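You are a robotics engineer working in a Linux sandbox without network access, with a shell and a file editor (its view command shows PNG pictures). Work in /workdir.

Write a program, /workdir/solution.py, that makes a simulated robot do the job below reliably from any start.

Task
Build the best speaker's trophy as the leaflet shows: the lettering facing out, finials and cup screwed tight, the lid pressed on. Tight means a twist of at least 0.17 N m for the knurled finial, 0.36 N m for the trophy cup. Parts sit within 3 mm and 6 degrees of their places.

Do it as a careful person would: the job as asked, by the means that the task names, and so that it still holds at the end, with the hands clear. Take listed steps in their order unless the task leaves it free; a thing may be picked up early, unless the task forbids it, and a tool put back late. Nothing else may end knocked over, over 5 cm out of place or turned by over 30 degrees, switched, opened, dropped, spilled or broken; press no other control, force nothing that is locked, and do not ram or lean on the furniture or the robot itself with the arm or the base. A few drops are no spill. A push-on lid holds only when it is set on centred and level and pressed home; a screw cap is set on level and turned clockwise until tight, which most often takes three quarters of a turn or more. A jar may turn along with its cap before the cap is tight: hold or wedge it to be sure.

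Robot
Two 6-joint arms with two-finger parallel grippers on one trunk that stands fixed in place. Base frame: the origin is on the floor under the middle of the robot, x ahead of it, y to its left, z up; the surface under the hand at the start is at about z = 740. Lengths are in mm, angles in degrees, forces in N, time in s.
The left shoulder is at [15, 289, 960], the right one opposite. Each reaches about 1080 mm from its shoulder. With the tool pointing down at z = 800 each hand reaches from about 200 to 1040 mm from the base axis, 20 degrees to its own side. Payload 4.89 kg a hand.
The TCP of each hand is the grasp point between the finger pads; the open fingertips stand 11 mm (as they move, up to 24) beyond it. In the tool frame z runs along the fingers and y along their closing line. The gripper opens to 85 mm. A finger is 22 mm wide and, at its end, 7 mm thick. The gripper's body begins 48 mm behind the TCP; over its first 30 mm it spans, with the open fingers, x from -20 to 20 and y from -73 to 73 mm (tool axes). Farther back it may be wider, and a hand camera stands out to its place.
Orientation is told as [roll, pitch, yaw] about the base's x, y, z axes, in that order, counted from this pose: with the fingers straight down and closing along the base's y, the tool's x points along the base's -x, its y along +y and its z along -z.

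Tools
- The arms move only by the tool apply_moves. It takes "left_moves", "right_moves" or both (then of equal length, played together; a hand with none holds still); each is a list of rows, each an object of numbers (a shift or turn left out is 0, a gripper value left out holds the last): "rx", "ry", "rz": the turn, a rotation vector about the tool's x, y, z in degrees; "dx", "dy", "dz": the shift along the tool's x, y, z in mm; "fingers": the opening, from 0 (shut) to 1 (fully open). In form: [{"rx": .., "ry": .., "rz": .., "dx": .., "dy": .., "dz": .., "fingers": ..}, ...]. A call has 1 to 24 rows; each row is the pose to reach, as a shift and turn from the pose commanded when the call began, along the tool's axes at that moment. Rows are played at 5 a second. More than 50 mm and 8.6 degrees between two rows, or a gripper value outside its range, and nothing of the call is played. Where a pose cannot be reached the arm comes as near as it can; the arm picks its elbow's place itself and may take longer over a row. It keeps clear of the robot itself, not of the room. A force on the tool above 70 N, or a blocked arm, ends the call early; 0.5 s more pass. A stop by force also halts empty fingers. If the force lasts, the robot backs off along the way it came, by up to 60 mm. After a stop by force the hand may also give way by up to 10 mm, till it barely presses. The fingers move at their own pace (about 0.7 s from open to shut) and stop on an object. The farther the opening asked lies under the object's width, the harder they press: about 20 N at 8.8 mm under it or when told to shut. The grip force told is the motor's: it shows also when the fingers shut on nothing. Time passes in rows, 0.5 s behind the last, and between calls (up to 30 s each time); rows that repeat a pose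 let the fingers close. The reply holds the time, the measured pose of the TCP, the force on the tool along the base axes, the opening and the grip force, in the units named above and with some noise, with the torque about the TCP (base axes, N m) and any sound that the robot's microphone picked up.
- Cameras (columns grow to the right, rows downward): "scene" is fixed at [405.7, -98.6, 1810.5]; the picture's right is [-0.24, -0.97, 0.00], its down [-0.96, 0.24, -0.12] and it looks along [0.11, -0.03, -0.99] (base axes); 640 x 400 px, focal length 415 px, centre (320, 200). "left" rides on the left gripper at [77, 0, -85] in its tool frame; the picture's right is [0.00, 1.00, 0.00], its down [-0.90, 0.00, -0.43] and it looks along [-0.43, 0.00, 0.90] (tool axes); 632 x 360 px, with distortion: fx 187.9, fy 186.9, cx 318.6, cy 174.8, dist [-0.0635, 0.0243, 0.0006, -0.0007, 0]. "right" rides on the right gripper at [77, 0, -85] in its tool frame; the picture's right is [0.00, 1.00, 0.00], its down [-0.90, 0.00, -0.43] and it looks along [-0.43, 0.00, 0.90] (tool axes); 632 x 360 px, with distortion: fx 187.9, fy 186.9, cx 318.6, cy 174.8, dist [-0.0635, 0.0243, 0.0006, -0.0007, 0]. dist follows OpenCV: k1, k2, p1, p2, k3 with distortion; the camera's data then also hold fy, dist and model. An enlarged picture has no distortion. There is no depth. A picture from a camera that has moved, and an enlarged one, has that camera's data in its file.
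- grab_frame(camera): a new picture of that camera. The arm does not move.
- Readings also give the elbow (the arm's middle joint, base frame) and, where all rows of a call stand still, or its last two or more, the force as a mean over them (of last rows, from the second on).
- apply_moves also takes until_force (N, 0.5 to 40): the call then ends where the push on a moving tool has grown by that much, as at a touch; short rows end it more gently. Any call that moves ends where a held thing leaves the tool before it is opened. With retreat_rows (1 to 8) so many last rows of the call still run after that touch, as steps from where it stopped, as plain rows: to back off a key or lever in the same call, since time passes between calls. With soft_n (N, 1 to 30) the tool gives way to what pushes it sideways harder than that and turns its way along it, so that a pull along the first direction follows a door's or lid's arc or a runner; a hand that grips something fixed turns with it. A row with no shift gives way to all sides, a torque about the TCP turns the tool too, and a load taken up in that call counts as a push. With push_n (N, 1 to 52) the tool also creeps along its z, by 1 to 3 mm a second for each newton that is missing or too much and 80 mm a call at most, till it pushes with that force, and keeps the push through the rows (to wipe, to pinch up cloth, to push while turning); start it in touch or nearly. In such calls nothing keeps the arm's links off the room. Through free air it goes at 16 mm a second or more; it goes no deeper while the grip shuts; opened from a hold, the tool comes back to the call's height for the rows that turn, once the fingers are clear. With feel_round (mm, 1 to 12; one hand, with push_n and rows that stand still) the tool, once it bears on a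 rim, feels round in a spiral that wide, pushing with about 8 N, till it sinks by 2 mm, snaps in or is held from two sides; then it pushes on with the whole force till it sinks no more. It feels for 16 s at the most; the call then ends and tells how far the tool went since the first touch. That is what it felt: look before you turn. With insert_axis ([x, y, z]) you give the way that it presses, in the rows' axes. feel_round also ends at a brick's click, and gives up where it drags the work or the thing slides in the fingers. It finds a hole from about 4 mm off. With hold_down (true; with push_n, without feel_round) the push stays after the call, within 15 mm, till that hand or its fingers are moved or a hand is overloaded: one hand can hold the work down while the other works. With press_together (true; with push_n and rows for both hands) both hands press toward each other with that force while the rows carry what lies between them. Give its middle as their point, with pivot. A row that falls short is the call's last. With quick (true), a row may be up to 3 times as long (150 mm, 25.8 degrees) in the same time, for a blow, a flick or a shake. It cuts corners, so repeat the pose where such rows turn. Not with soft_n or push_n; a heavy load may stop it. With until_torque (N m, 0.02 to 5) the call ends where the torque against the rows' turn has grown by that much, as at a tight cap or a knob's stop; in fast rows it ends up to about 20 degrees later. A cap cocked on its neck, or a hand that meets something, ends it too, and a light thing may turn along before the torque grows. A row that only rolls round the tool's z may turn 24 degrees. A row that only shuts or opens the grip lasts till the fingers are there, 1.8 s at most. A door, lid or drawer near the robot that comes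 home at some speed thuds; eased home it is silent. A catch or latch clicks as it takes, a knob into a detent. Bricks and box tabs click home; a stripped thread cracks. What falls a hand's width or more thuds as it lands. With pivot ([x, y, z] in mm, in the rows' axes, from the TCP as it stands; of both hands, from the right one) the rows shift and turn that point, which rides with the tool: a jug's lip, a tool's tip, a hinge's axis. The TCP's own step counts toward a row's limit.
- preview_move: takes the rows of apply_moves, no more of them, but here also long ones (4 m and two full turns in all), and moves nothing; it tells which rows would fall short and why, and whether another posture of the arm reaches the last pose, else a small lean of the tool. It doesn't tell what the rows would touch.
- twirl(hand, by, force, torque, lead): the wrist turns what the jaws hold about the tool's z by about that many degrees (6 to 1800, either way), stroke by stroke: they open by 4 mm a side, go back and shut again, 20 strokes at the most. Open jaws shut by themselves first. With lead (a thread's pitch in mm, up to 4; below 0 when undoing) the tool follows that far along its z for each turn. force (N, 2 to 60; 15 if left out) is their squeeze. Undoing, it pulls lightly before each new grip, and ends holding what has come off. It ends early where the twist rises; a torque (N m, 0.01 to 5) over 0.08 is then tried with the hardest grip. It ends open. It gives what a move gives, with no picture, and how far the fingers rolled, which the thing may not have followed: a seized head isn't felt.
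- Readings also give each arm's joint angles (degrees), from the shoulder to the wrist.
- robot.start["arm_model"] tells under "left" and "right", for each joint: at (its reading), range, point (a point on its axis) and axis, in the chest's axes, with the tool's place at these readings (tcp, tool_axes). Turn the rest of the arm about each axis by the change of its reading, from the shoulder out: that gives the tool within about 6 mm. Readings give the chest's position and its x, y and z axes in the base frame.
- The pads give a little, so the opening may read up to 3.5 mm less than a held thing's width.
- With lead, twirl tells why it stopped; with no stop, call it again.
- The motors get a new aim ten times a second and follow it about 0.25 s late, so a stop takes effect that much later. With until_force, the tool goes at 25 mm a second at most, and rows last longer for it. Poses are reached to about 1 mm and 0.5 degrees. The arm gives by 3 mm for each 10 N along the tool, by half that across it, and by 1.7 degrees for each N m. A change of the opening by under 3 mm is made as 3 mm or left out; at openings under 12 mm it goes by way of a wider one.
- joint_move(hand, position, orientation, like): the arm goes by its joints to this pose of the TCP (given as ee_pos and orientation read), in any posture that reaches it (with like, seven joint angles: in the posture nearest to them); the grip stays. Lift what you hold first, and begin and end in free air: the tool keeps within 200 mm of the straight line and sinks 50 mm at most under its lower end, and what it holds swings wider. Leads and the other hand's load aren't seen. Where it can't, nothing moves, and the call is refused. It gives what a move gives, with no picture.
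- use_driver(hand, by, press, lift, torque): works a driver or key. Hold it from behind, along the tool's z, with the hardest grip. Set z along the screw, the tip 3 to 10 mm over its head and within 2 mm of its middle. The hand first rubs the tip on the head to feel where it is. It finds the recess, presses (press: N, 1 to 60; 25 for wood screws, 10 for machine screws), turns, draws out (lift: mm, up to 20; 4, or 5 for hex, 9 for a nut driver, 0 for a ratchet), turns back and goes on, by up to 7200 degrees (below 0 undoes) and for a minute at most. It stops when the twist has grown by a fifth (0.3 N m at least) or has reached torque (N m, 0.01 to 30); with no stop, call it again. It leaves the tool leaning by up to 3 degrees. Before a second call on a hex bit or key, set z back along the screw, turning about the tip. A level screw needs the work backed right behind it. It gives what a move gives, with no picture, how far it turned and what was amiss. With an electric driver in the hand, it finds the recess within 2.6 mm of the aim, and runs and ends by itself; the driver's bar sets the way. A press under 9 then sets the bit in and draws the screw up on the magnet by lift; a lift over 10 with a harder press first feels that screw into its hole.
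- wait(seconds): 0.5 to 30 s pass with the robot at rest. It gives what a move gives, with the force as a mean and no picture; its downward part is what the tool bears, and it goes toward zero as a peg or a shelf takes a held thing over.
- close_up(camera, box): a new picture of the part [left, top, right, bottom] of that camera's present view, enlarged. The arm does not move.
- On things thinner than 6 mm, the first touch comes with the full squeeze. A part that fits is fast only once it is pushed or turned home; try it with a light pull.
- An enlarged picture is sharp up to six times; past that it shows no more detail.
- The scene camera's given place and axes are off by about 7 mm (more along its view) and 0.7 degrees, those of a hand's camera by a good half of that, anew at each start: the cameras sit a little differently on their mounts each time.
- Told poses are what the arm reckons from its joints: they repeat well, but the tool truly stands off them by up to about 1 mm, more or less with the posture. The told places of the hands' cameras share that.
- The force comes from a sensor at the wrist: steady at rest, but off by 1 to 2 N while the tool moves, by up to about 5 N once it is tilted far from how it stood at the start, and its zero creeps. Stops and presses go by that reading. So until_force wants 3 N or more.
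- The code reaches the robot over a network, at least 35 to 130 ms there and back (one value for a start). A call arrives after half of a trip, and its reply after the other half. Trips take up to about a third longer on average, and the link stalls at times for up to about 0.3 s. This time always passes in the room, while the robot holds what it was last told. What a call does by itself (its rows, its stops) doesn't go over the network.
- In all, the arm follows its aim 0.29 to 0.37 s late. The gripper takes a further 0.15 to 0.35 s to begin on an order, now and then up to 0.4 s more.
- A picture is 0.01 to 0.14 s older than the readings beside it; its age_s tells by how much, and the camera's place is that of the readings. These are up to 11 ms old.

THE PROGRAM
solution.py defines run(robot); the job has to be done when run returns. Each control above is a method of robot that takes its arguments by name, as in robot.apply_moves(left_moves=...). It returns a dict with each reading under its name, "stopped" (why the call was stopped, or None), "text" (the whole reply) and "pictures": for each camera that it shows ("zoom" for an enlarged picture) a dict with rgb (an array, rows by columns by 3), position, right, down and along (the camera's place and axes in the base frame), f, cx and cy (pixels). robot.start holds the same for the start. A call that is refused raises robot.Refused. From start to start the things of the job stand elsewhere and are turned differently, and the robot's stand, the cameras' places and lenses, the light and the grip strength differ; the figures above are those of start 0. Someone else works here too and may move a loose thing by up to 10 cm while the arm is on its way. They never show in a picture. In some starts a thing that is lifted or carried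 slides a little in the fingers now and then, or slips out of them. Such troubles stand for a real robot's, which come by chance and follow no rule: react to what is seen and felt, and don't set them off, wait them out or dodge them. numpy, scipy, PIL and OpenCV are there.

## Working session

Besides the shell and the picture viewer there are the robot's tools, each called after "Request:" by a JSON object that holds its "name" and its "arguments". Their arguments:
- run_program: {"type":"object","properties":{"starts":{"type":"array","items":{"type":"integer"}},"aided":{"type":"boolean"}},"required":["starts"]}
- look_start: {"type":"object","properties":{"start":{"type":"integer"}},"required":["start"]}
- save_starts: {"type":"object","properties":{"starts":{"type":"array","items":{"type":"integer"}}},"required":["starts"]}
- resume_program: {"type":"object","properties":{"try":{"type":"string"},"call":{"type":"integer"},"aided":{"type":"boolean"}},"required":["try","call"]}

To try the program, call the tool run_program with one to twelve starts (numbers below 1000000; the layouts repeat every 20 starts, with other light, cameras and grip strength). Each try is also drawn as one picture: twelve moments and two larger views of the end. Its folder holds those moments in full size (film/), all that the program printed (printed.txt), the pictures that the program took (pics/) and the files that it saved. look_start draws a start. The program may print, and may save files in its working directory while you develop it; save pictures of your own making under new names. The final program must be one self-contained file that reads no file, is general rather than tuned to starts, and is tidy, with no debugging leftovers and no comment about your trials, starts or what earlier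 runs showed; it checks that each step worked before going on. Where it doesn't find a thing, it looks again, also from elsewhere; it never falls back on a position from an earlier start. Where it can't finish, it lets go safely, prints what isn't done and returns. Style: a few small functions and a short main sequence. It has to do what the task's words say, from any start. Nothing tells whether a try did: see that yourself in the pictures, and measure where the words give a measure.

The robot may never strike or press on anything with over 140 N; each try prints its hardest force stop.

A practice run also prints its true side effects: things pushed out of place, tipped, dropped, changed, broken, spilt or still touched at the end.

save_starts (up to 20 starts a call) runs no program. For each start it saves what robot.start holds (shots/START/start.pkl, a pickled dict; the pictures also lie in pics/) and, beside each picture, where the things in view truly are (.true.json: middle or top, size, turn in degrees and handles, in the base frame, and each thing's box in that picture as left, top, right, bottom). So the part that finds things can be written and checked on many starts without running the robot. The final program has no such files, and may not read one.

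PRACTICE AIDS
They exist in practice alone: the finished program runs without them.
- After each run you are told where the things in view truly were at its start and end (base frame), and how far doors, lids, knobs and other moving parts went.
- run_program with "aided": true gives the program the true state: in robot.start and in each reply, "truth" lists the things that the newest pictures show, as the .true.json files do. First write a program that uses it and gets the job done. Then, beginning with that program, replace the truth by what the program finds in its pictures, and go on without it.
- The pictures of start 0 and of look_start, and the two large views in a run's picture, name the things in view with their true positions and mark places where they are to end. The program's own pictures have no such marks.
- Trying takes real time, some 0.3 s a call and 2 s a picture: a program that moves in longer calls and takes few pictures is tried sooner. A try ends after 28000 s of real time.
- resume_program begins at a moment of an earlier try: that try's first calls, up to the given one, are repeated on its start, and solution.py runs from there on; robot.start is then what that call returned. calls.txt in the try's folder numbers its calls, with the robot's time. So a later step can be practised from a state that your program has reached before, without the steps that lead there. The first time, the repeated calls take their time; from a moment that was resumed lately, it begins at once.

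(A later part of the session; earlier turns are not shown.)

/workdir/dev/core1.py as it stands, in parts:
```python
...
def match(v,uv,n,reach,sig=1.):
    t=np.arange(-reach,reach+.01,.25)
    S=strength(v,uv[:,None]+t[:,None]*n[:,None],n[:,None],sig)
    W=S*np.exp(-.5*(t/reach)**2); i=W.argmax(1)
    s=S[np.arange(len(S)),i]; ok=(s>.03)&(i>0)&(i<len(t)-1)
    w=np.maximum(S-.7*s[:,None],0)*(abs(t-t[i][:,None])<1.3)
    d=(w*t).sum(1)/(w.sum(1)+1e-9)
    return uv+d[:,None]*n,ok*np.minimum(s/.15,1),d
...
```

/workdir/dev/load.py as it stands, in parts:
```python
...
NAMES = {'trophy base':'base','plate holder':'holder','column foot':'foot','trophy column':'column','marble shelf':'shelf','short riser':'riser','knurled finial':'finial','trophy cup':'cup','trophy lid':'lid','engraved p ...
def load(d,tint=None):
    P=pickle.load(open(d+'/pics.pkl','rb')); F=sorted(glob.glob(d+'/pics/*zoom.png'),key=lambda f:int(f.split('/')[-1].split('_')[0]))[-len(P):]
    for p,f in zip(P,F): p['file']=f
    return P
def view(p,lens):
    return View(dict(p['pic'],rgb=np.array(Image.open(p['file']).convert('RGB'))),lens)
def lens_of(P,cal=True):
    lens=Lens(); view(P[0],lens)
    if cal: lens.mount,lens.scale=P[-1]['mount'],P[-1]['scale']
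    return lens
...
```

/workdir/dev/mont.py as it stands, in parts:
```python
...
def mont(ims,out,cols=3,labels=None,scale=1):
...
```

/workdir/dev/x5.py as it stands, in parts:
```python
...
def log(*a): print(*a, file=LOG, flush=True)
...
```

```bash
cd /workdir && cat dev/dbg.py dev/build.py dev/load.py dev/dry.py dev/tfind.py dev/x6.py dev/scan.py dev/held.py dev/ed.py dev/mont.py; ls; ls runs | tail -40
```

```text
import pickle, time, traceback, re, sys
np.set_printoptions(precision=2, suppress=True, linewidth=200)
LOG = open('log.txt', 'w')
PICS = []
NAMES = {'trophy base':'base','plate holder':'holder','column foot':'foot','trophy column':'column','marble shelf':'shelf','short riser':'riser','knurled finial':'finial','trophy cup':'cup','trophy lid':'lid','engraved plate':'plate','speech bubble':'bubble'}
def log(*a):
    print(*a, file=LOG, flush=True)
def draw(view, items, name):
    im = np.clip(view.rgb, 0, 255).astype(np.uint8).copy()
    for shape, T, col in items:
        for u, v in view.outline(shape, T, (), 5)[2]:
            im[int(round(v)), int(round(u))] = col
    cv2.imwrite(name, im[..., ::-1])
_fit = fit
def fit(views, shape, T, spread, others=(), axes=np.eye(4), reaches=(8, 5, 3, 2, 2)):
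    R, score = _fit(views, shape, T, spread, others, axes, reaches)
    fr = sys._getframe(1); who = fr.f_code.co_name
    if who in ('sight', 'look_in_hand', 'check'):
        name = next((n for n, s in SHAPES.items() if s is shape), 'trophy')
        T0 = fr.f_locals['thing'].T if who != 'look_in_hand' else fr.f_locals['T']
        tag = who if who != 'look_in_hand' else ('slid' if spread[2] > 1 else 'still')
        draw(views[0], [(shape, R, (255, 0, 255))], f'n{len(PICS) - 1:03d}_{tag}_{name}.jpg')
        A = axes[:3, :3].T
        log('  #', len(PICS) - 1, tag, name, '%.2f' % score, 'd', (A @ (moved(R, shape.middle) - moved(T0, shape.middle))).round(1), 'yaw %.1f' % wrapped(heading(R) - heading(T0)))
    return R, score
_read = Hand.read
def read(self, reply, aim=None):
    _read(self, reply, aim)
    extra = [l for l in reply['text'].split('\n') if not l.startswith(('left', 'right', 'chest', 't:', 'force stops')) and l.strip() and 'truth' not in l and 'stops so far' not in l]
    text = ' | '.join(extra).replace('(right hand): ', '').replace('the force on the tool changed by as much as was asked', 'TOUCH')
    text = re.sub(r'; the commanded pose [^|]*', '', text)
    log('t%.1f' % reply['t'], sys._getframe(2).f_code.co_name[:5], ' '.join('%.1f' % v for v in bearing(self.T)), 'g%.1f/%.0f' % (self.gap, reply[self.side + '_gripper_force']), 'F', ' '.join('%.1f' % v for v in reply[self.side + '_contact_force']), 'Q', ' '.join('%.2f' % v for v in reply[self.side + '_ft_torque']), 'j%.0f' % self.roll, ('!! ' + text[:500]) if text else '')
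Hand.read = read
def picture(self, box):
    reply = self.robot.close_up(camera=self.side, box=[int(side) for side in box])
    p = reply['pictures']['zoom']
    PICS.append(dict(pic={k: v for k, v in p.items() if k != 'rgb'}, n=len(PICS), T=self.T, gap=self.gap, truth=reply.get('truth'), t=reply.get('t'), mount=self.lens.mount, scale=self.lens.scale))
    pickle.dump(PICS, open('pics.pkl', 'wb'))
    return View(p, self.lens)
Hand.picture = picture
def traced(owner, name, show=lambda *a: ''):
    old = getattr(owner, name) if owner else globals()[name]
    def new(*a, **k):
        try:
            r = old(*a, **k)
        except Trouble as e:
            if name in ('pick', 'put', 'screw', 'press', 'check', 'find_base', 'stand_up'): log('  # TROUBLE in', name, e)
            raise
        log('  #', name, show(r, *a))
        return r
    setattr(owner, name, new) if owner else globals().__setitem__(name, new)
traced(Bench, 'find_base', lambda r, b: (twist(b.hand.lens.mount), round(b.hand.lens.scale, 4), twist(b.trophy.T)))
traced(Bench, 'survey', lambda r, b: ' '.join('%s(%.0f,%.0f)' % (t.name, *t.middle[:2]) + '!' * int(t.T[2, 2] < .9) for t in b.things))
traced(Bench, 'lower', lambda r, *a: '%.1f' % r)
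traced(None, 'print_contrast', lambda r, *a: '%.2f' % r)
traced(None, 'wind', lambda r, *a: '%.0f' % r)
for _n in ('pick', 'put', 'check'): traced(Bench, _n)
for _n in ('screw', 'press'): traced(None, _n)
_mount = mount
def mount(bench, name, position):
    log('=====', name, position)
    pickle.dump(dict(things=[(t.name, t.T) for t in bench.things], lens=bench.hand.lens.__dict__, table=bench.table, left=len(bench.todo)), open(f'state{12 - len(bench.todo)}.pkl', 'wb'))
    return _mount(bench, name, position)
_best_apart = best_apart
def best_apart(found, wanted):
    found = list(found); r = _best_apart(found, wanted)
    log('  # scores', ' '.join('%s%.2f' % (t.name[:3], s) + '*' * any(t is k for k in r) for s, t in sorted(found, key=lambda f: -f[0]) if s > 0.3 and (any(t is k for k in r) or not any(t.name == k.name and norm(t.middle - k.middle) < 8 for k in r))))
    return r
import glob,sys
parts=sorted(glob.glob('/workdir/src/*.py'))
src=''.join(open(f).read() for f in parts)
open('/workdir/dev/sol.py','w').write(src)
extra=''.join('\n\n'+open(f).read() for f in sys.argv[1:])
open('/workdir/solution.py','w').write(src+extra)
import pickle,glob,sys,time
from sol import *
from mont import mont
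from PIL import Image
np.set_printoptions(precision=2,suppress=True,linewidth=220)
NAMES = {'trophy base':'base','plate holder':'holder','column foot':'foot','trophy column':'column','marble shelf':'shelf','short riser':'riser','knurled finial':'finial','trophy cup':'cup','trophy lid':'lid','engraved plate':'plate','speech bubble':'bubble'}
def load(d,tint=None):
    P=pickle.load(open(d+'/pics.pkl','rb')); F=sorted(glob.glob(d+'/pics/*zoom.png'),key=lambda f:int(f.split('/')[-1].split('_')[0]))[-len(P):]
    for p,f in zip(P,F): p['file']=f
    return P
def view(p,lens):
    return View(dict(p['pic'],rgb=np.array(Image.open(p['file']).convert('RGB'))),lens)
def lens_of(P,cal=True):
    lens=Lens(); view(P[0],lens)
    if cal: lens.mount,lens.scale=P[-1]['mount'],P[-1]['scale']
    return lens
def truth(p):
    return [(NAMES[t['name']],pose(t['centre'][:2]+[t['foot_top_z'][0]],(0,0,t['yaw'])),t) for t in p['truth'] if t['name'] in NAMES]
def draw(v,items,scale=1):
    im=np.clip(v.rgb,0,255).astype(np.uint8)
    im=cv2.resize(im,None,fx=scale,fy=scale,interpolation=cv2.INTER_CUBIC)
    for shape,T,*o in items:
        for u,w in v.outline(shape,T,o[0] if o else (),4)[2]:
            im[int((w+.5)*scale),int((u+.5)*scale)]=(255,0,255)
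    return im
import json,sol
from load import *
class Fake:
    class Refused(Exception): pass
    def __init__(s):
        s.T={'right':aimed((559,-377,1066),0),'left':aimed((550,110,1053),0)}; s.gap=85; s.yaw=0; s.t=0; s.width=0; s.turned=0; s.low=0; s.start=s.reply(); s.maxroll=0
    def reply(s,stopped=None,text=''):
        r=dict(stopped=stopped,text=text)
        for k,T in s.T.items():
            j1=np.degrees(np.arctan2(T[1,3]+289,T[0,3]-15))
            r.update({k+'_ee_pos':T[:3,3],k+'_orientation':Rotation.from_matrix((T@DOWN)[:3,:3]).as_euler('xyz',degrees=True),k+'_finger_gap':s.gap,k+'_joint angles':[j1,0,j1-s.yaw] if k=='right' else [0,0,0]})
        return r
    def apply_moves(s,**k):
        side='right' if 'right_moves' in k else 'left'; T0=last=s.T[side]; assert len(k[side+'_moves'])<=24
        for r in k[side+'_moves']:
            T=T0@pose([r[a] for a in('dx','dy','dz')],[r[a] for a in('rx','ry','rz')]); d=twist(inv(last)@T)
            assert norm(d[:3])<50 and (norm(d[3:])<8.6 or norm(d[:5])<0.05 and abs(d[5])<=24),d
            if side=='right':
                dy=wrapped(heading(T)-heading(last)); s.yaw+=dy
                if 'fingers' in r: s.gap=max(r['fingers']*85,s.width)
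                if 'until_torque' in k:
                    s.turned-=dy
                    if s.turned>s.need: s.T[side]=T; s.turned=0; return s.reply('torque')
            last=s.T[side]=T; s.t+=.2; s.maxroll=max(s.maxroll,abs(s.reply()['right_joint angles'][-1]))
        s.t+=.8
        return s.reply(text='heard: snap')
    def twirl(s,**k): return s.reply(text='rose to the torque')
def layout(n):
    th={}
    for c in ('scene','left','right'):
        for t in json.load(open(f'shots/{n}/pics/000_{c}.true.json'))['things']:
            if t['name'] in NAMES: th[t['name'],tuple(t['centre'])]=Thing(NAMES[t['name']],pose(t['centre'][:2]+[t['foot_top_z'][0]],(0,0,t['yaw'])))
    return list(th.values())
Bench.sight=lambda *a:True; Bench.look_in_hand=lambda *a:None; Hand.look=lambda *a:None; Bench.read_face=lambda *a:None
def check(s,name,place): s.trophy.shape=s.trophy.shape.joined(SHAPES[name],place)
Bench.check=check
bg,bp=Bench.best_grip,Bench.best_place
def g(s,th):
    r=bg(s,th); global row; row+=' %s %.0f'%(th.name[:3],min(clearance(th.T@r,PARTS[th.name].width+22,[o for o in s.things if o is not th]),99)); return r
def p(s,pos):
    r=bp(s,pos); global row; row+='/%.0f'%min(99,clearance(s.trophy.T@r@inv(s.load.T),PARTS[s.load.name].width+14,s.things)); return r
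Bench.best_grip,Bench.best_place=g,p
for n in map(int,sys.argv[1:]):
    R=Fake(); b=Bench(Hand(R,'right')); b.things=layout(n); b.trophy=[t for t in b.things if t.name=='base'][0]; row=''; t0=time.time()
    for name,pos in LEAFLET:
        if not any(t.name==name for t in b.things): row+=' MISSING '+name; continue
        R.width=PARTS[name].width; R.need=2149 if name=='finial' else 1079
        mount(b,name,pos)
    print(n,row,'t%.0f j%.0f cpu%.0f'%(R.t,R.maxroll,time.time()-t0),flush=True)
from load import *
shapes=dict(SHAPES)
wanted='base holder foot foot column column shelf riser finial finial cup lid'.split()
def test(s,V,tr):
    t0=time.time()
    F=[f for n in sorted(set(wanted)) for f in sightings(V,n,shapes[n],pose((0,0,740)))]
    tk=best_apart(F,wanted); row=''
    for t in tr:
        n=NAMES.get(t['name'])
        if n not in wanted: continue
        c=[(norm(k.T[:2,3]-t['centre'][:2]),wrapped(heading(k.T)-t['yaw'],PERIOD.get(n,1)),[f[0] for f in F if f[1] is k][0]) for k in tk if k.name==n]
        c=min(c) if c else None
        rival=max([f[0] for f in F if f[1].name!=n and norm(f[1].T[:2,3]-t['centre'][:2])<30]+[0])
        row+=f' {n[:3]}:'+(f'{c[2]:.2f}/{rival:.2f}' if c and c[0]<12 and abs(c[1])<6 else f'BAD{np.array(c)}')
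    h=[k for k in tk if k.name=='holder'][0]
    for n in IN_HOLDER:
        fs=[fit(V, SHAPES[n], h.T @ spin(yaw) @ IN_HOLDER[n], (1, 1, 0.01, 0.01, 0.01, 0.3),[(h.shape, h.T)], reaches=(3, 2)) for yaw in (0, 180)]
        fs.sort(key=lambda f:abs(wrapped(heading(f[0])+90)))
        row+=' %s:%.2f/%.2f'%(n[:3],fs[0][1],fs[1][1])
    far=max([(f[0],f[1].name) for f in F if all(norm(f[1].T[:2,3]-t['centre'][:2])>30 for t in tr if t['name'] in NAMES)]+[(0,'')])
    print(s,row,'far %.2f %s'%far,round(time.time()-t0,1),flush=True)
if sys.argv[1]=='one':
    for s in range(20,32):
        d=pickle.load(open(f'runs/006_start{s}/log.pkl','rb')); test(s,[View(d['log'][0]['pic'],Lens())],d['truth'])
else:
    for d in sys.argv[1:]:
        P=load(d); lens=lens_of(P); test(d[-2:],[view(p,lens) for p in P[:5]],pickle.load(open(f'runs/006_start{d[-2:]}/log.pkl','rb'))['truth'])
def run(robot):
    hand = Hand(robot, 'right'); b = Bench(hand); left = Hand(robot, 'left')
    rng = np.random.default_rng(int(abs(hand.T[0, 3] * 1000 + left.T[1, 3] * 77777)) % 2 ** 31)
    left.move(aimed((380, 470, 1100), 0))
    def truth():
        return [t for t in robot.grab_frame(camera='scene')['truth'] if t['name'] in NAMES]
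    def things(tr): return [Thing(NAMES[t['name']], pose(t['centre'][:2] + [t['foot_top_z'][0]], (0, 0, t['yaw']))) for t in tr]
    hand.move(aimed((400, -520, 1150), 0))
    all_ = things(truth())
    b.find_base()
    b.things = all_; b.trophy = [t for t in b.things if t.name == 'base'][0]
    names = ('plate', 'column', 'finial', 'riser', 'cup') if rng.random() < 0.5 else ('bubble', 'foot', 'finial', 'shelf', 'lid')
    todo = [t for n in names for t in [t for t in b.things if t.name == n and norm(t.middle[:2] - (60, -420)) < 850][:2 if n == 'finial' else 1]]
    for th in todo:
        part = PARTS[th.name]
        try:
            grip = b.best_grip(th); T = th.T @ grip
            b.travel(raised(T, 40), part.width + 22)
            hand.move(T, step=12, until_force=10); hand.open_to(0)
            A = b.aloft(hand.aim); A = raised(A, -30 * rng.random())
            way = b.trophy.middle - th.middle; way[2] = 0; way = way / norm(way)
            if norm((b.trophy.middle - th.middle)[:2]) < 260: way = moved(spin(rng.choice([90, -90])), way)
            tilt = rng.uniform(-25, 10) if th.name != 'foot' else rng.uniform(0, 25)
            A = A @ pose(turn=(0, -tilt, 0))
            hand.move(A, step=35)
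            rows = [dict(zip(('dx', 'dy', 'dz'), (A[:3, :3].T @ way * 18 * k).round(2).tolist())) for k in range(1, 6)]
            rows[0]['fingers'] = (part.width + 8) / 85
            hand.read(robot.apply_moves(right_moves=rows))
        except Exception as e:
            log('ERR', th.name, repr(e))
    robot.wait(seconds=3)
    log('SURVEY', len(PICS))
    list(b.overlook())
    seen = {}
    for p in PICS[-5:]:
        for t in p['truth']:
            if t['name'] in NAMES and (t['tilt'] > 3 or NAMES[t['name']] in names): seen[t['name'], t['centre'][0] // 25, t['centre'][1] // 25] = t
    for t in seen.values():
        log('REST', NAMES[t['name']], t['centre'], t['tilt'], t['yaw'], t['foot_top_z'])
    for t in seen.values():
        if t['tilt'] > 3 and t['centre'][2] > 700:
            try:
                log('CLOSE', len(PICS), NAMES[t['name']])
                for yaw in (-40, 50):
                    b.travel(b.aloft(facing(np.array(t['centre']), yaw, 0, 280))); hand.look(np.array(t['centre']), 2 * SHAPES[NAMES[t['name']]].radius + 50)
            except Exception as e:
                log('ERR', repr(e))
"""True disturbances in runs: things that moved without the hand, slides in the hand."""
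from load import *
W={'plate':4,'bubble':8,'foot':40,'column':30,'shelf':52,'finial':25,'riser':34,'cup':53,'lid':21}
for d in sys.argv[1:]:
    P=pickle.load(open(d+'/pics.pkl','rb')); out=[]; seen=[]; held=None
    for p in P:
        if not p['truth']: continue
        th=[(NAMES[t['name']],np.array(t['centre']),t) for t in p['truth'] if t['name'] in NAMES]
        h=[(n,c,t) for n,c,t in th if n in W and abs(p['gap']-W[n])<4 and norm(c-p['T'][:3,3])<60]
        if h:
            n,c,t=h[0]; v=moved(inv(p['T']),c)
            if held and held[0]==n and (norm(v-held[1])>2.2 or abs(t['tilt']-held[2])>2): out.append('%d:%s slid %s t%d'%(p['n'],n,(v-held[1]).round(),t['tilt']))
            held=(n,v,t['tilt'])
        else: held=None
        for n,c,t in th:
            if c[2]<(790 if n!='base' else 900) and not(h and t is h[0][2]) and (n=='base' or t['foot_top_z'][0]<746):
                ds=[norm(c-k) for m,k in seen if m==n]
                if not ds or min(ds)>6:
                    if p['n']>11: out.append('%d:%s now %s t%d'%(p['n'],n,c.round(),t['tilt']))
                    seen.append((n,c))
    print(d[-7:],'; '.join(out)[:400])
import sys,pickle,glob
from sol import *
np.set_printoptions(precision=1,suppress=True,linewidth=200)
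for d in sys.argv[1:]:
    P=pickle.load(open(d+'/pics.pkl','rb')); last=None; row=''
    for p in P:
        if not p['truth']: continue
        c=sorted([(norm(np.array(t['centre'])-p['T'][:3,3]),i) for i,t in enumerate(p['truth']) if t['name'] not in('trophy base','leaflet','plate holder')])
        if not c: continue
        t=p['truth'][c[0][1]]
        w={'engraved plate':4,'speech bubble':8,'column foot':40,'trophy column':30,'marble shelf':52,'knurled finial':25,'short riser':34,'trophy cup':53,'trophy lid':55}.get(t['name'],-9)
        if abs(p['gap']-w)>4 or c[0][0]>70:
            last=None; continue
        if last!=t['name']: row+='\n'+t['name'].split()[-1]+':'
        last=t['name']; v=moved(inv(p['T']),t['centre'])
        row+=' [%d: %.0f %.0f t%d g%.1f]'%(p['n'],v[0],v[2],t['tilt'],p['gap'])
    print(d,row)
def sub(path, *pairs):
    p='/workdir/src/'+path; s=open(p).read()
    for a,b in zip(pairs[::2],pairs[1::2]):
        assert s.count(a)==1,(s.count(a),a)
        s=s.replace(a,b)
    open(p,'w').write(s)
def between(path,a,b,new):
    p='/workdir/src/'+path; s=open(p).read()
    i=s.index(a); j=s.index(b,i) if b else len(s)
    open(p,'w').write(s[:i]+new+s[j:])
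import sys,pickle,glob,numpy as np
from PIL import Image,ImageDraw
def mont(ims,out,cols=3,labels=None,scale=1):
    ims=[Image.fromarray(i) if isinstance(i,np.ndarray) else i for i in ims]
    if scale!=1: ims=[i.resize((int(i.width*scale),int(i.height*scale)),Image.LANCZOS) for i in ims]
    w=max(i.width for i in ims)+4;h=max(i.height for i in ims)+4
    W=Image.new('RGB',(w*cols,h*((len(ims)+cols-1)//cols)))
    for j,i in enumerate(ims):
        W.paste(i,(w*(j%cols),h*(j//cols)))
        ImageDraw.Draw(W).text((w*(j%cols)+3,h*(j//cols)+3),str(labels[j] if labels else j),fill=(255,0,0))
    W.save(out)
if __name__=='__main__':
    mont([Image.open(f).convert('RGB') for f in sys.argv[3:]],sys.argv[1],int(sys.argv[2]),[f.split('/')[-1] for f in sys.argv[3:]])
all.txt
dev
pics
runs
shots
solution.py
src
start0
tmp
009_start24
009_start25
010_start20
011_start20
012_start32
012_start33
012_start34
012_start35
012_start36
012_start37
012_start38
012_start39
012_start40
012_start41
012_start42
012_start43
013_start44
013_start45
013_start46
013_start47
013_start48
013_start49
013_start52
013_start56
013_start60
013_start64
013_start68
013_start72
014_start50
014_start51
014_start53
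014_start54
014_start55
014_start57
014_start58
014_start59
014_start61
014_start62
014_start63
014_start65
```

```bash
cd /workdir && grep -h -E "REST|CLOSE|SURVEY" runs/014_start*/log.txt | cut -c1-220 | head -100
```

```text
SURVEY 7
REST plate [575.0, -114.0, 742.0] 90 107.0 [740.0, 744.0]
REST bubble [637.0, -272.0, 771.0] 10 -99.0 [741.0, 802.0]
REST column [605.0, 99.0, 755.0] 90 79.0 [740.0, 770.0]
REST column [620.0, 225.0, 774.0] 0 -99.0 [740.0, 808.0]
REST riser [576.0, -110.0, 755.0] 180 -109.0 [744.0, 766.0]
REST finial [517.0, -350.0, 753.0] 0 174.0 [740.0, 766.0]
REST finial [210.0, 227.0, 753.0] 90 -50.0 [738.0, 767.0]
REST cup [634.0, -399.0, 763.0] 74 -68.0 [719.0, 807.0]
CLOSE 12 plate
CLOSE 14 bubble
CLOSE 16 column
CLOSE 18 riser
CLOSE 20 finial
CLOSE 20 cup
SURVEY 7
SURVEY 7
REST bubble [741.0, -167.0, 754.0] 112 81.0 [740.0, 768.0]
REST foot [560.0, -284.0, 745.0] 0 -92.0 [740.0, 750.0]
REST foot [543.0, 98.0, 745.0] 0 -151.0 [740.0, 750.0]
REST shelf [682.0, 58.0, 762.0] 0 -98.0 [740.0, 785.0]
REST finial [445.0, -288.0, 753.0] 90 30.0 [735.0, 770.0]
REST finial [504.0, -106.0, 752.0] 90 141.0 [736.0, 768.0]
REST lid [682.0, -253.0, 769.0] 0 153.0 [740.0, 798.0]
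CLOSE 12 bubble
CLOSE 14 finial
CLOSE 16 finial
SURVEY 7
REST bubble [594.0, -170.0, 753.0] 109 -101.0 [740.0, 765.0]
REST foot [521.0, 86.0, 745.0] 0 19.0 [740.0, 750.0]
REST foot [421.0, 144.0, 745.0] 0 -131.0 [740.0, 750.0]
REST shelf [699.0, 71.0, 762.0] 0 97.0 [740.0, 785.0]
REST finial [693.0, -293.0, 753.0] 0 -125.0 [740.0, 766.0]
REST finial [253.0, -299.0, 753.0] 90 -157.0 [736.0, 769.0]
REST lid [581.0, -388.0, 769.0] 0 3.0 [740.0, 798.0]
CLOSE 12 bubble
CLOSE 14 finial
SURVEY 7
REST plate [695.0, 39.0, 754.0] 90 98.0 [752.0, 756.0]
REST column [462.0, -244.0, 755.0] 90 -97.0 [734.0, 776.0]
REST column [399.0, 149.0, 774.0] 0 78.0 [740.0, 808.0]
REST riser [376.0, -367.0, 751.0] 0 -153.0 [740.0, 762.0]
REST finial [352.0, -347.0, 753.0] 0 -123.0 [740.0, 766.0]
REST finial [641.0, -180.0, 753.0] 0 -149.0 [740.0, 766.0]
REST cup [720.0, -275.0, 769.0] 180 156.0 [740.0, 798.0]
CLOSE 12 plate
CLOSE 14 column
CLOSE 16 cup
SURVEY 7
REST plate [710.0, 85.0, 742.0] 90 97.0 [740.0, 744.0]
REST column [401.0, -241.0, 774.0] 0 -161.0 [740.0, 808.0]
REST column [611.0, 15.0, 774.0] 0 -20.0 [740.0, 808.0]
REST riser [767.0, -293.0, 751.0] 0 157.0 [740.0, 762.0]
REST finial [306.0, -81.0, 753.0] 90 -98.0 [738.0, 767.0]
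REST finial [703.0, -436.0, 753.0] 0 -151.0 [740.0, 766.0]
REST cup [757.0, -402.0, 763.0] 74 -146.0 [711.0, 815.0]
CLOSE 12 plate
CLOSE 14 finial
CLOSE 16 cup
SURVEY 7
REST bubble [650.0, -201.0, 744.0] 90 71.0 [740.0, 748.0]
REST foot [697.0, 76.0, 745.0] 0 57.0 [740.0, 750.0]
REST foot [496.0, 116.0, 745.0] 0 -138.0 [740.0, 750.0]
REST shelf [643.0, 216.0, 762.0] 0 5.0 [740.0, 785.0]
REST finial [357.0, 37.0, 753.0] 0 107.0 [740.0, 766.0]
REST finial [215.0, -336.0, 753.0] 0 -19.0 [740.0, 766.0]
REST lid [708.0, -347.0, 769.0] 0 173.0 [740.0, 798.0]
CLOSE 12 bubble
SURVEY 7
REST bubble [629.0, -212.0, 744.0] 90 -86.0 [740.0, 748.0]
REST foot [523.0, 95.0, 745.0] 0 -33.0 [740.0, 750.0]
REST foot [403.0, 208.0, 745.0] 0 -164.0 [740.0, 750.0]
REST shelf [643.0, 222.0, 762.0] 0 -79.0 [740.0, 785.0]
REST finial [387.0, -385.0, 753.0] 0 51.0 [740.0, 766.0]
REST finial [485.0, -131.0, 753.0] 0 81.0 [740.0, 766.0]
REST lid [668.0, -477.0, 769.0] 0 -3.0 [740.0, 798.0]
CLOSE 12 bubble
SURVEY 7
REST bubble [780.0, -94.0, 760.0] 81 -164.0 [735.0, 784.0]
REST foot [441.0, 98.0, 745.0] 0 -109.0 [740.0, 750.0]
REST foot [568.0, 73.0, 745.0] 0 -77.0 [740.0, 750.0]
REST shelf [739.0, 52.0, 762.0] 0 -99.0 [740.0, 785.0]
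REST finial [352.0, -366.0, 753.0] 90 21.0 [737.0, 768.0]
REST finial [603.0, -301.0, 753.0] 90 18.0 [736.0, 769.0]
REST lid [743.0, -265.0, 769.0] 0 -132.0 [740.0, 798.0]
CLOSE 12 bubble
CLOSE 14 finial
CLOSE 16 finial
SURVEY 7
REST plate [627.0, -93.0, 758.0] 90 -92.0 [756.0, 760.0]
REST column [244.0, 76.0, 755.0] 90 -104.0 [735.0, 775.0]
REST column [502.0, 21.0, 774.0] 0 163.0 [740.0, 808.0]
REST riser [501.0, -286.0, 751.0] 180 40.0 [740.0, 762.0]
REST finial [584.0, -516.0, 753.0] 90 108.0 [736.0, 770.0]
REST finial [633.0, -263.0, 12.0] 142 85.0 [-8.0, 32.0]
REST cup [554.0, -238.0, 763.0] 74 155.0 [711.0, 815.0]
CLOSE 12 plate
CLOSE 14 column
CLOSE 16 riser
CLOSE 18 finial
```

```bash
cd /workdir/dev && export OMP_NUM_THREADS=1 && cat > t6.py <<'E'
from load import *
import re
ims=[];labs=[]
for d in sorted(glob.glob('../runs/014_start*')):
    try: P=load(d)
    except Exception as e: print(d,e); continue
    for l in open(d+'/log.txt'):
        m=re.match(r'CLOSE (\d+) (\w+)',l)
        if m and int(m[1])<len(P) and m[2] in sys.argv[1:]:
            for k in (0,1):
                if int(m[1])+k<len(P):
                    ims.append(Image.open(P[int(m[1])+k]['file']).convert('RGB').resize((380,216))); labs.append(d[-2:]+' '+m[2]+' '+str(int(m[1])+k))
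mont(ims,'../tmp/m.jpg',4,labs); print(len(ims))
E
python t6.py cup plate bubble; grep -l "left the tool" ../runs/01[23]_start*/log.txt; grep -h -B3 "left the tool" ../runs/01[23]_start*/log.txt | cut -c1-160 | head -40
```

```text
36
../runs/013_start46/log.txt
../runs/013_start64/log.txt
left -33.4 -13.5 [ 379.4  470.2 1100.2   19.8   -0.2   -0. ]
plate  [4. 4. 4. 4. 4. 4.] [(array([ 0.1, -0.1,  0.2]), 0), (array([-0.3, -0.3, -0.3]), 0)]
bubble  [7.9 7.9 7.9 7.9 7.9 7.9] [(array([ 0.1, -0.3, -0.6]), 0), (array([ 0.3, -0.1,  0.3]), 0)]
SLIPPED column 4 stopped in row 5 (right hand): the held thing left the tool; the commanded pose is now the measured one ight joints allow a turn about the tool
chest position: [-0.0, -0.2, 959.9]
chest axes: [[1.0, -0.0001, 0.0001], [0.0001, 1.0, 0.0001], [-0.0001, -0.0001, 1.0]]
heard: thud
stopped in row 5 (right hand): the held thing left the tool; the commanded pose is now the measured one [ 529.4 -296.9  945.8] from [ 590.  -237.   773.9] {'nam
column SLID [30.1 30.1 30.1  0. ] [(array([-50.6, -41.1, 167.7]), 91)]
SLIPPED column 5 stopped in row 5 (right hand): the held thing left the tool; the commanded pose is now the measured one 84.0, 1309.0]
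--
chest position: [0.1, -0.1, 959.9]
chest axes: [[1.0, 0.0001, 0.0], [-0.0001, 1.0, 0.0], [0.0, 0.0, 1.0]]
heard: thud
stopped in row 5 (right hand): the held thing left the tool; the commanded pose is now the measured one [592.7  78.1 946. ] from [593.   78.  773.9] {'name': 't
column SLID [30.1 30.1 30.1 30.1  0. ] [(array([ 1.2, -0.4,  0.9]), 0), (array([-23.4,  59.4, 168.4]), 91)]
riser  [32.8 32.8 32.8 32.8 32.8 32.8] [(array([ 1.5,  0.1, -0.7]), 0), (array([ 0.9,  0.1, -0.5]), 0)]
finial  [24.8 24.8 24.8 24.8 24.8 24.8] [(array([-0.9, -0.5, -0.3]), 0), (array([-1.1, -0.1,  0.2]), 0)]
SLIPPED finial 3 stopped in row 5 (right hand): the held thing left the tool; the commanded pose is now the measured one w: [87.0, -418.0, 1384.1]
right joints allow a turn about the tool's z of: [180.0, -160.0]
chest position: [0.2, -0.1, 959.9]
chest axes: [[1.0, 0.0, -0.0001], [0.0, 1.0, 0.0], [0.0001, 0.0, 1.0]]
stopped in row 5 (right hand): the held thing left the tool; the commanded pose is now the measured one [ 522.5 -379.2  912.8] from [ 523. -379.  753.] {'name':
--
bubble SLID [8. 8. 8. 8. 8. 8.] [(array([-0.5,  0.3,  0.9]), 0), (array([-3.8,  0.8, -0.2]), 0)]
column  [28.8 28.8 28.8 28.8 28.8 28.8] [(array([-0. ,  0.4, -0.1]), 0), (array([-0.3,  0.1,  0.2]), 0)]
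column SLID [28.8 29.1 29.1 29.1 29.1 29.1] [(array([-2.1,  0.3, 20.1]), 1), (array([-2.2,  0.3, 20.3]), 1)]
SLIPPED riser 4 stopped in row 4 (right hand): the held thing left the tool; the commanded pose is now the measured one 12.9, 1385.0]
--
chest position: [0.3, -0.1, 959.7]
chest axes: [[1.0, 0.0, -0.0002], [0.0, 1.0, 0.0], [0.0002, 0.0, 1.0]]
heard: thud
stopped in row 4 (right hand): the held thing left the tool; the commanded pose is now the measured one [ 479.7 -277.   916.4] from [ 538.  -218.   750.9] {'nam
riser SLID [33.9 33.9 33.9  0. ] [(array([-42.6, -73.6, 149.6]), 0)]
finial  [24. 24. 24. 24. 24. 24.] [(array([0.5, 0.8, 0.5]), 0), (array([-0.1, -0.1, -0.1]), 0)]
SLIPPED finial 6 stopped in row 6 (right hand): the held thing left the tool; the commanded pose is now the measured one  [226.1, -427.9, 1351.0]
right joints allow a turn about the tool's z of: [180.0, -160.0]
chest position: [-0.0, -0.1, 959.7]
chest axes: [[1.0, 0.0, 0.0001], [0.0, 1.0, 0.0], [-0.0001, 0.0, 1.0]]
stopped in row 6 (right hand): the held thing left the tool; the commanded pose is now the measured one [ 568.3 -330.7  793.2] from [ 568. -331.  753.] {'name':
```

View /workdir/tmp/m.jpg

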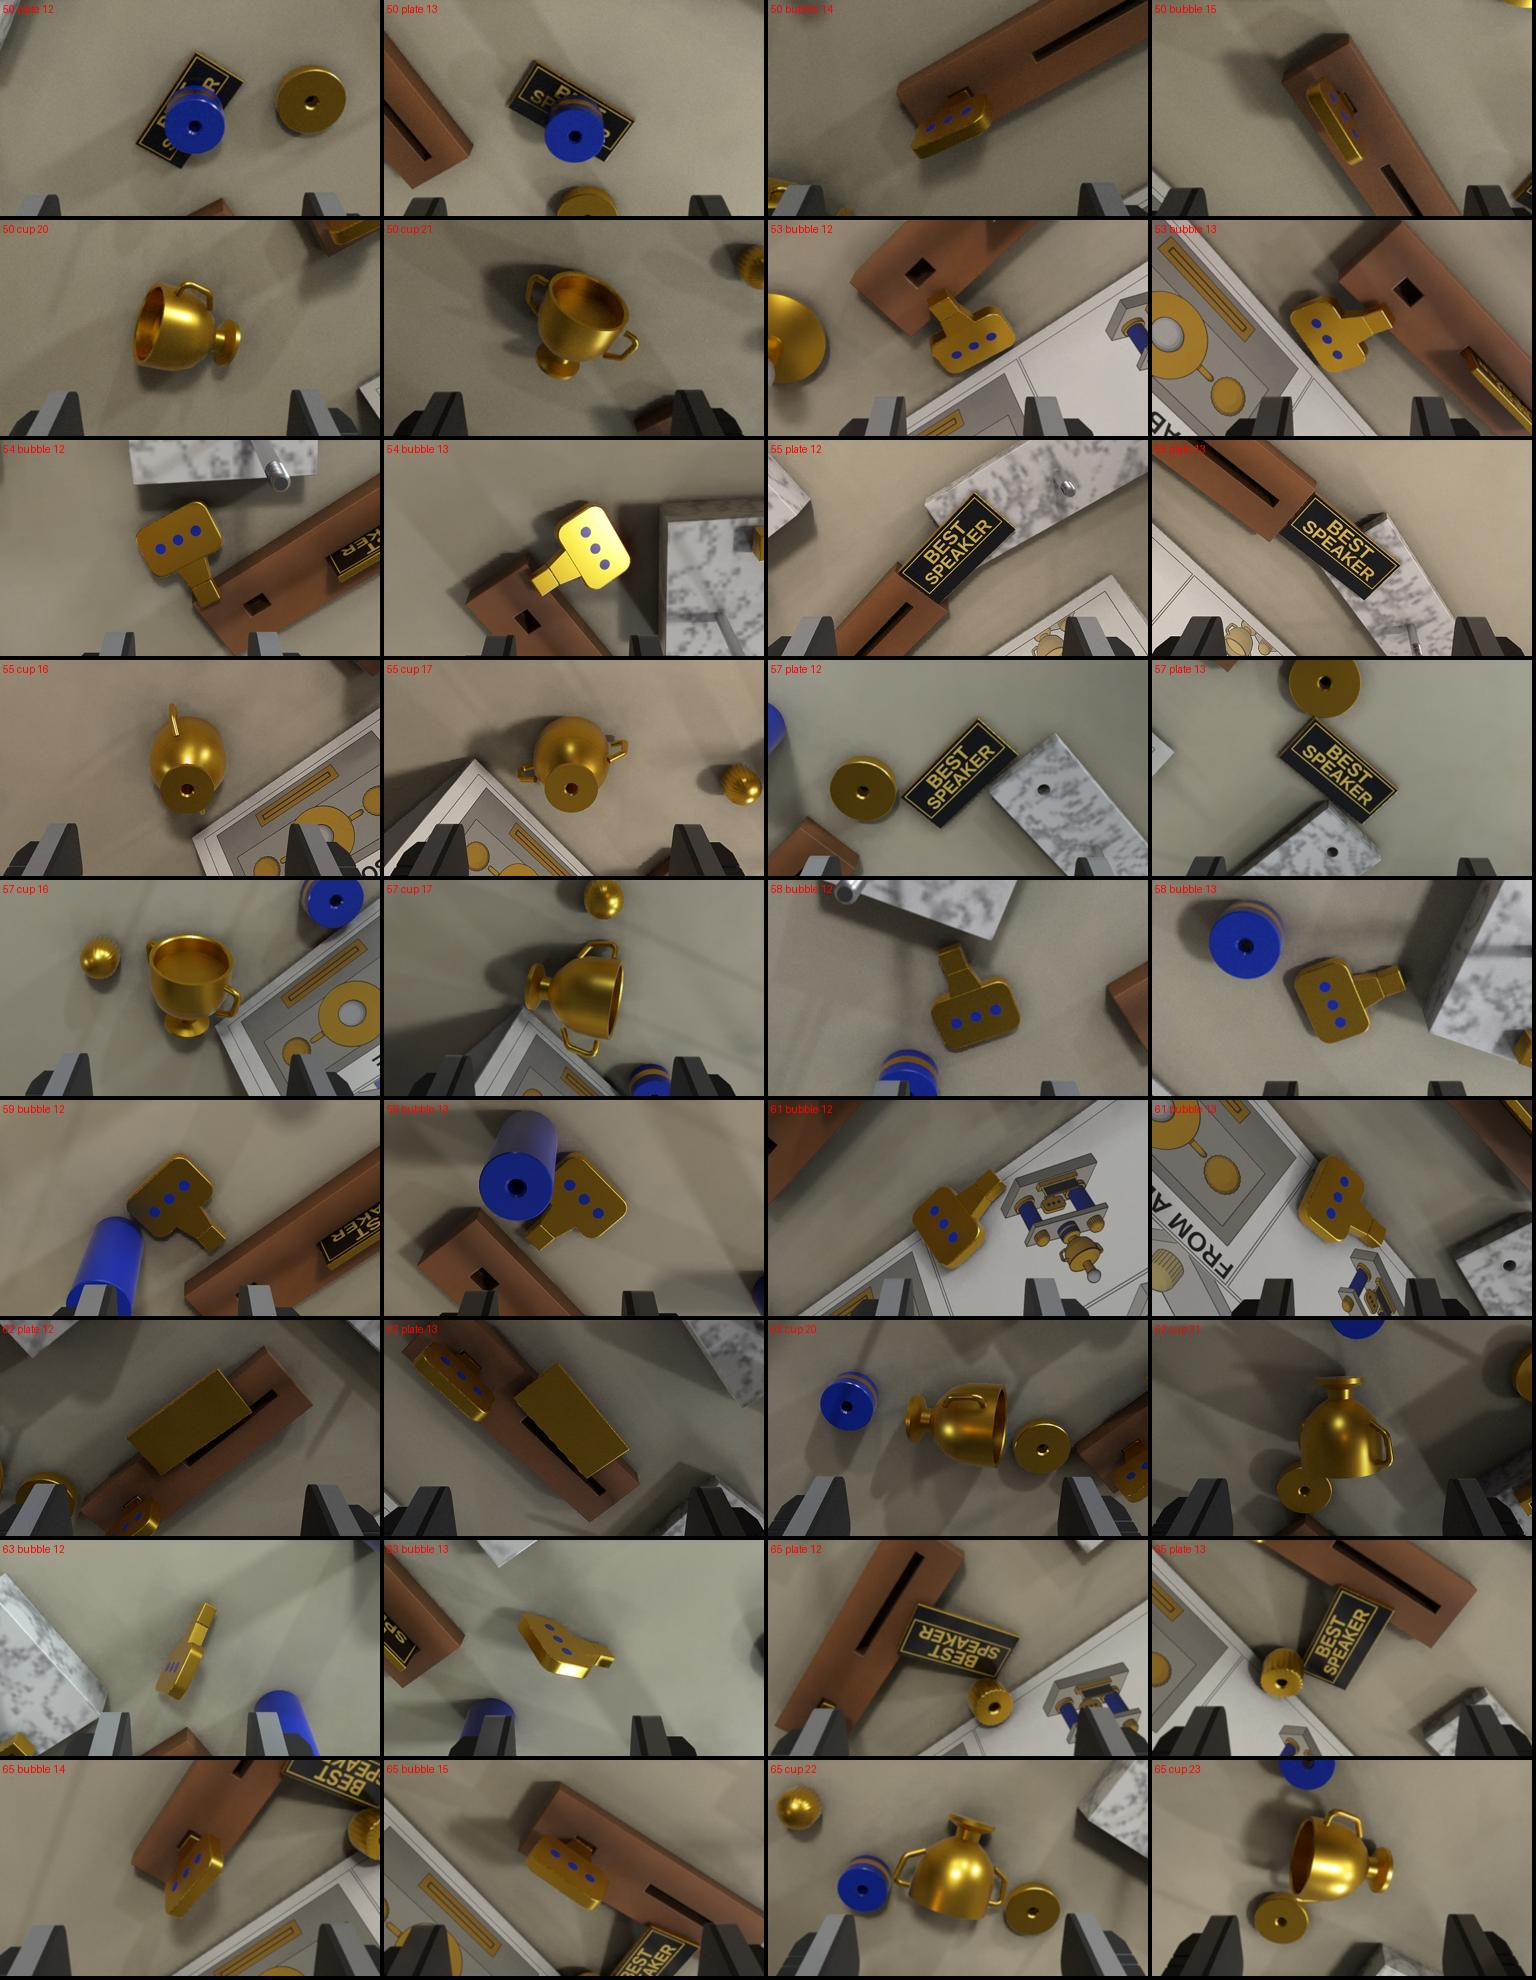

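```bash
cd /workdir/dev && export OMP_NUM_THREADS=1 && cat > t7.py <<'E'
from load import *
import json
for n in range(20):
    th={}
    for c in ('scene','left','right'):
        for t in json.load(open(f'../shots/{n}/pics/000_{c}.true.json'))['things']: th[t['name'],tuple(t['centre'])]=t
    o=[t for t in th.values() if t['name'] not in NAMES]
    g=lambda nm:[t for t in th.values() if t['name']==nm][0]
    print(n,[(t['name'],t['centre'],t['size'],t['yaw']) for t in o],'holder',g('plate holder')['centre'][:2],g('plate holder')['yaw'],'base',g('trophy base')['centre'][:2],g('trophy base')['yaw'])
ims=[]
for s in (32,33,37,40):
    P=load(f'../runs/012_start{s}'); lens=lens_of(P); v=view(P[7],lens)
    pal=np.array([[0,0,0],[255,200,0],[0,0,255],[200,200,200],[150,60,0]],np.uint8)
    ims+=[cv2.resize(v.rgb.astype(np.uint8),(760,430)),cv2.resize(pal[v.colours],(760,430))]
mont(ims,'../tmp/m.jpg',2)
E
python t7.py
```

```text
0 [] holder [757.0, -183.0] -85.0 base [630.0, -147.0] -80.0
1 [('leaflet', [875.0, -77.0, 873.0], [420.0, 193.0, 265.0], -92.0)] holder [680.0, -102.0] -85.0 base [555.0, -111.0] 117.0
2 [('leaflet', [863.0, -83.0, 873.0], [420.0, 193.0, 265.0], -95.0)] holder [648.0, -110.0] -87.0 base [457.0, -81.0] -3.0
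3 [('leaflet', [872.0, -107.0, 873.0], [420.0, 193.0, 265.0], -90.0)] holder [688.0, -156.0] -93.0 base [569.0, -177.0] 85.0
4 [('leaflet', [855.0, -42.0, 873.0], [420.0, 193.0, 265.0], -87.0)] holder [679.0, -67.0] -92.0 base [494.0, -102.0] -163.0
5 [('leaflet', [878.0, -184.0, 873.0], [420.0, 193.0, 265.0], -92.0)] holder [694.0, -245.0] -74.0 base [515.0, -180.0] -162.0
6 [('leaflet', [829.0, -161.0, 873.0], [420.0, 193.0, 265.0], -89.0)] holder [682.0, -147.0] -84.0 base [558.0, -92.0] -89.0
7 [('leaflet', [873.0, -85.0, 873.0], [420.0, 193.0, 265.0], -87.0)] holder [711.0, -133.0] -79.0 base [594.0, -109.0] -87.0
8 [('leaflet', [861.0, -130.0, 873.0], [420.0, 193.0, 265.0], -90.0)] holder [692.0, -157.0] -100.0 base [551.0, -167.0] 86.0
9 [] holder [701.0, -29.0] -96.0 base [434.0, -168.0] -178.0
10 [('leaflet', [867.0, -134.0, 873.0], [420.0, 193.0, 265.0], -94.0)] holder [645.0, -219.0] -99.0 base [404.0, -107.0] -69.0
11 [('leaflet', [839.0, -136.0, 873.0], [420.0, 193.0, 265.0], -90.0)] holder [691.0, -93.0] -85.0 base [593.0, -142.0] -91.0
12 [('leaflet', [849.0, -213.0, 873.0], [420.0, 193.0, 265.0], -86.0)] holder [649.0, -91.0] -116.0 base [526.0, -86.0] -89.0
13 [('leaflet', [871.0, -110.0, 873.0], [420.0, 193.0, 265.0], -93.0)] holder [699.0, -113.0] -86.0 base [562.0, -127.0] 90.0
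14 [('leaflet', [858.0, -24.0, 873.0], [420.0, 193.0, 265.0], -87.0)] holder [643.0, -109.0] -95.0 base [499.0, -75.0] -37.0
15 [('leaflet', [872.0, -107.0, 873.0], [420.0, 193.0, 265.0], -90.0)] holder [716.0, -74.0] -81.0 base [567.0, -93.0] -93.0
16 [('leaflet', [845.0, -164.0, 873.0], [420.0, 193.0, 265.0], -95.0)] holder [688.0, -64.0] -92.0 base [593.0, -85.0] -91.0
17 [('leaflet', [881.0, -196.0, 873.0], [420.0, 193.0, 265.0], -88.0)] holder [701.0, -85.0] -84.0 base [599.0, -141.0] -97.0
18 [('leaflet', [870.0, -95.0, 873.0], [420.0, 193.0, 265.0], -91.0)] holder [723.0, -66.0] -95.0 base [547.0, -118.0] 119.0
19 [('leaflet', [852.0, -79.0, 873.0], [420.0, 193.0, 265.0], -85.0)] holder [687.0, -164.0] -91.0 base [447.0, -74.0] 62.0
```

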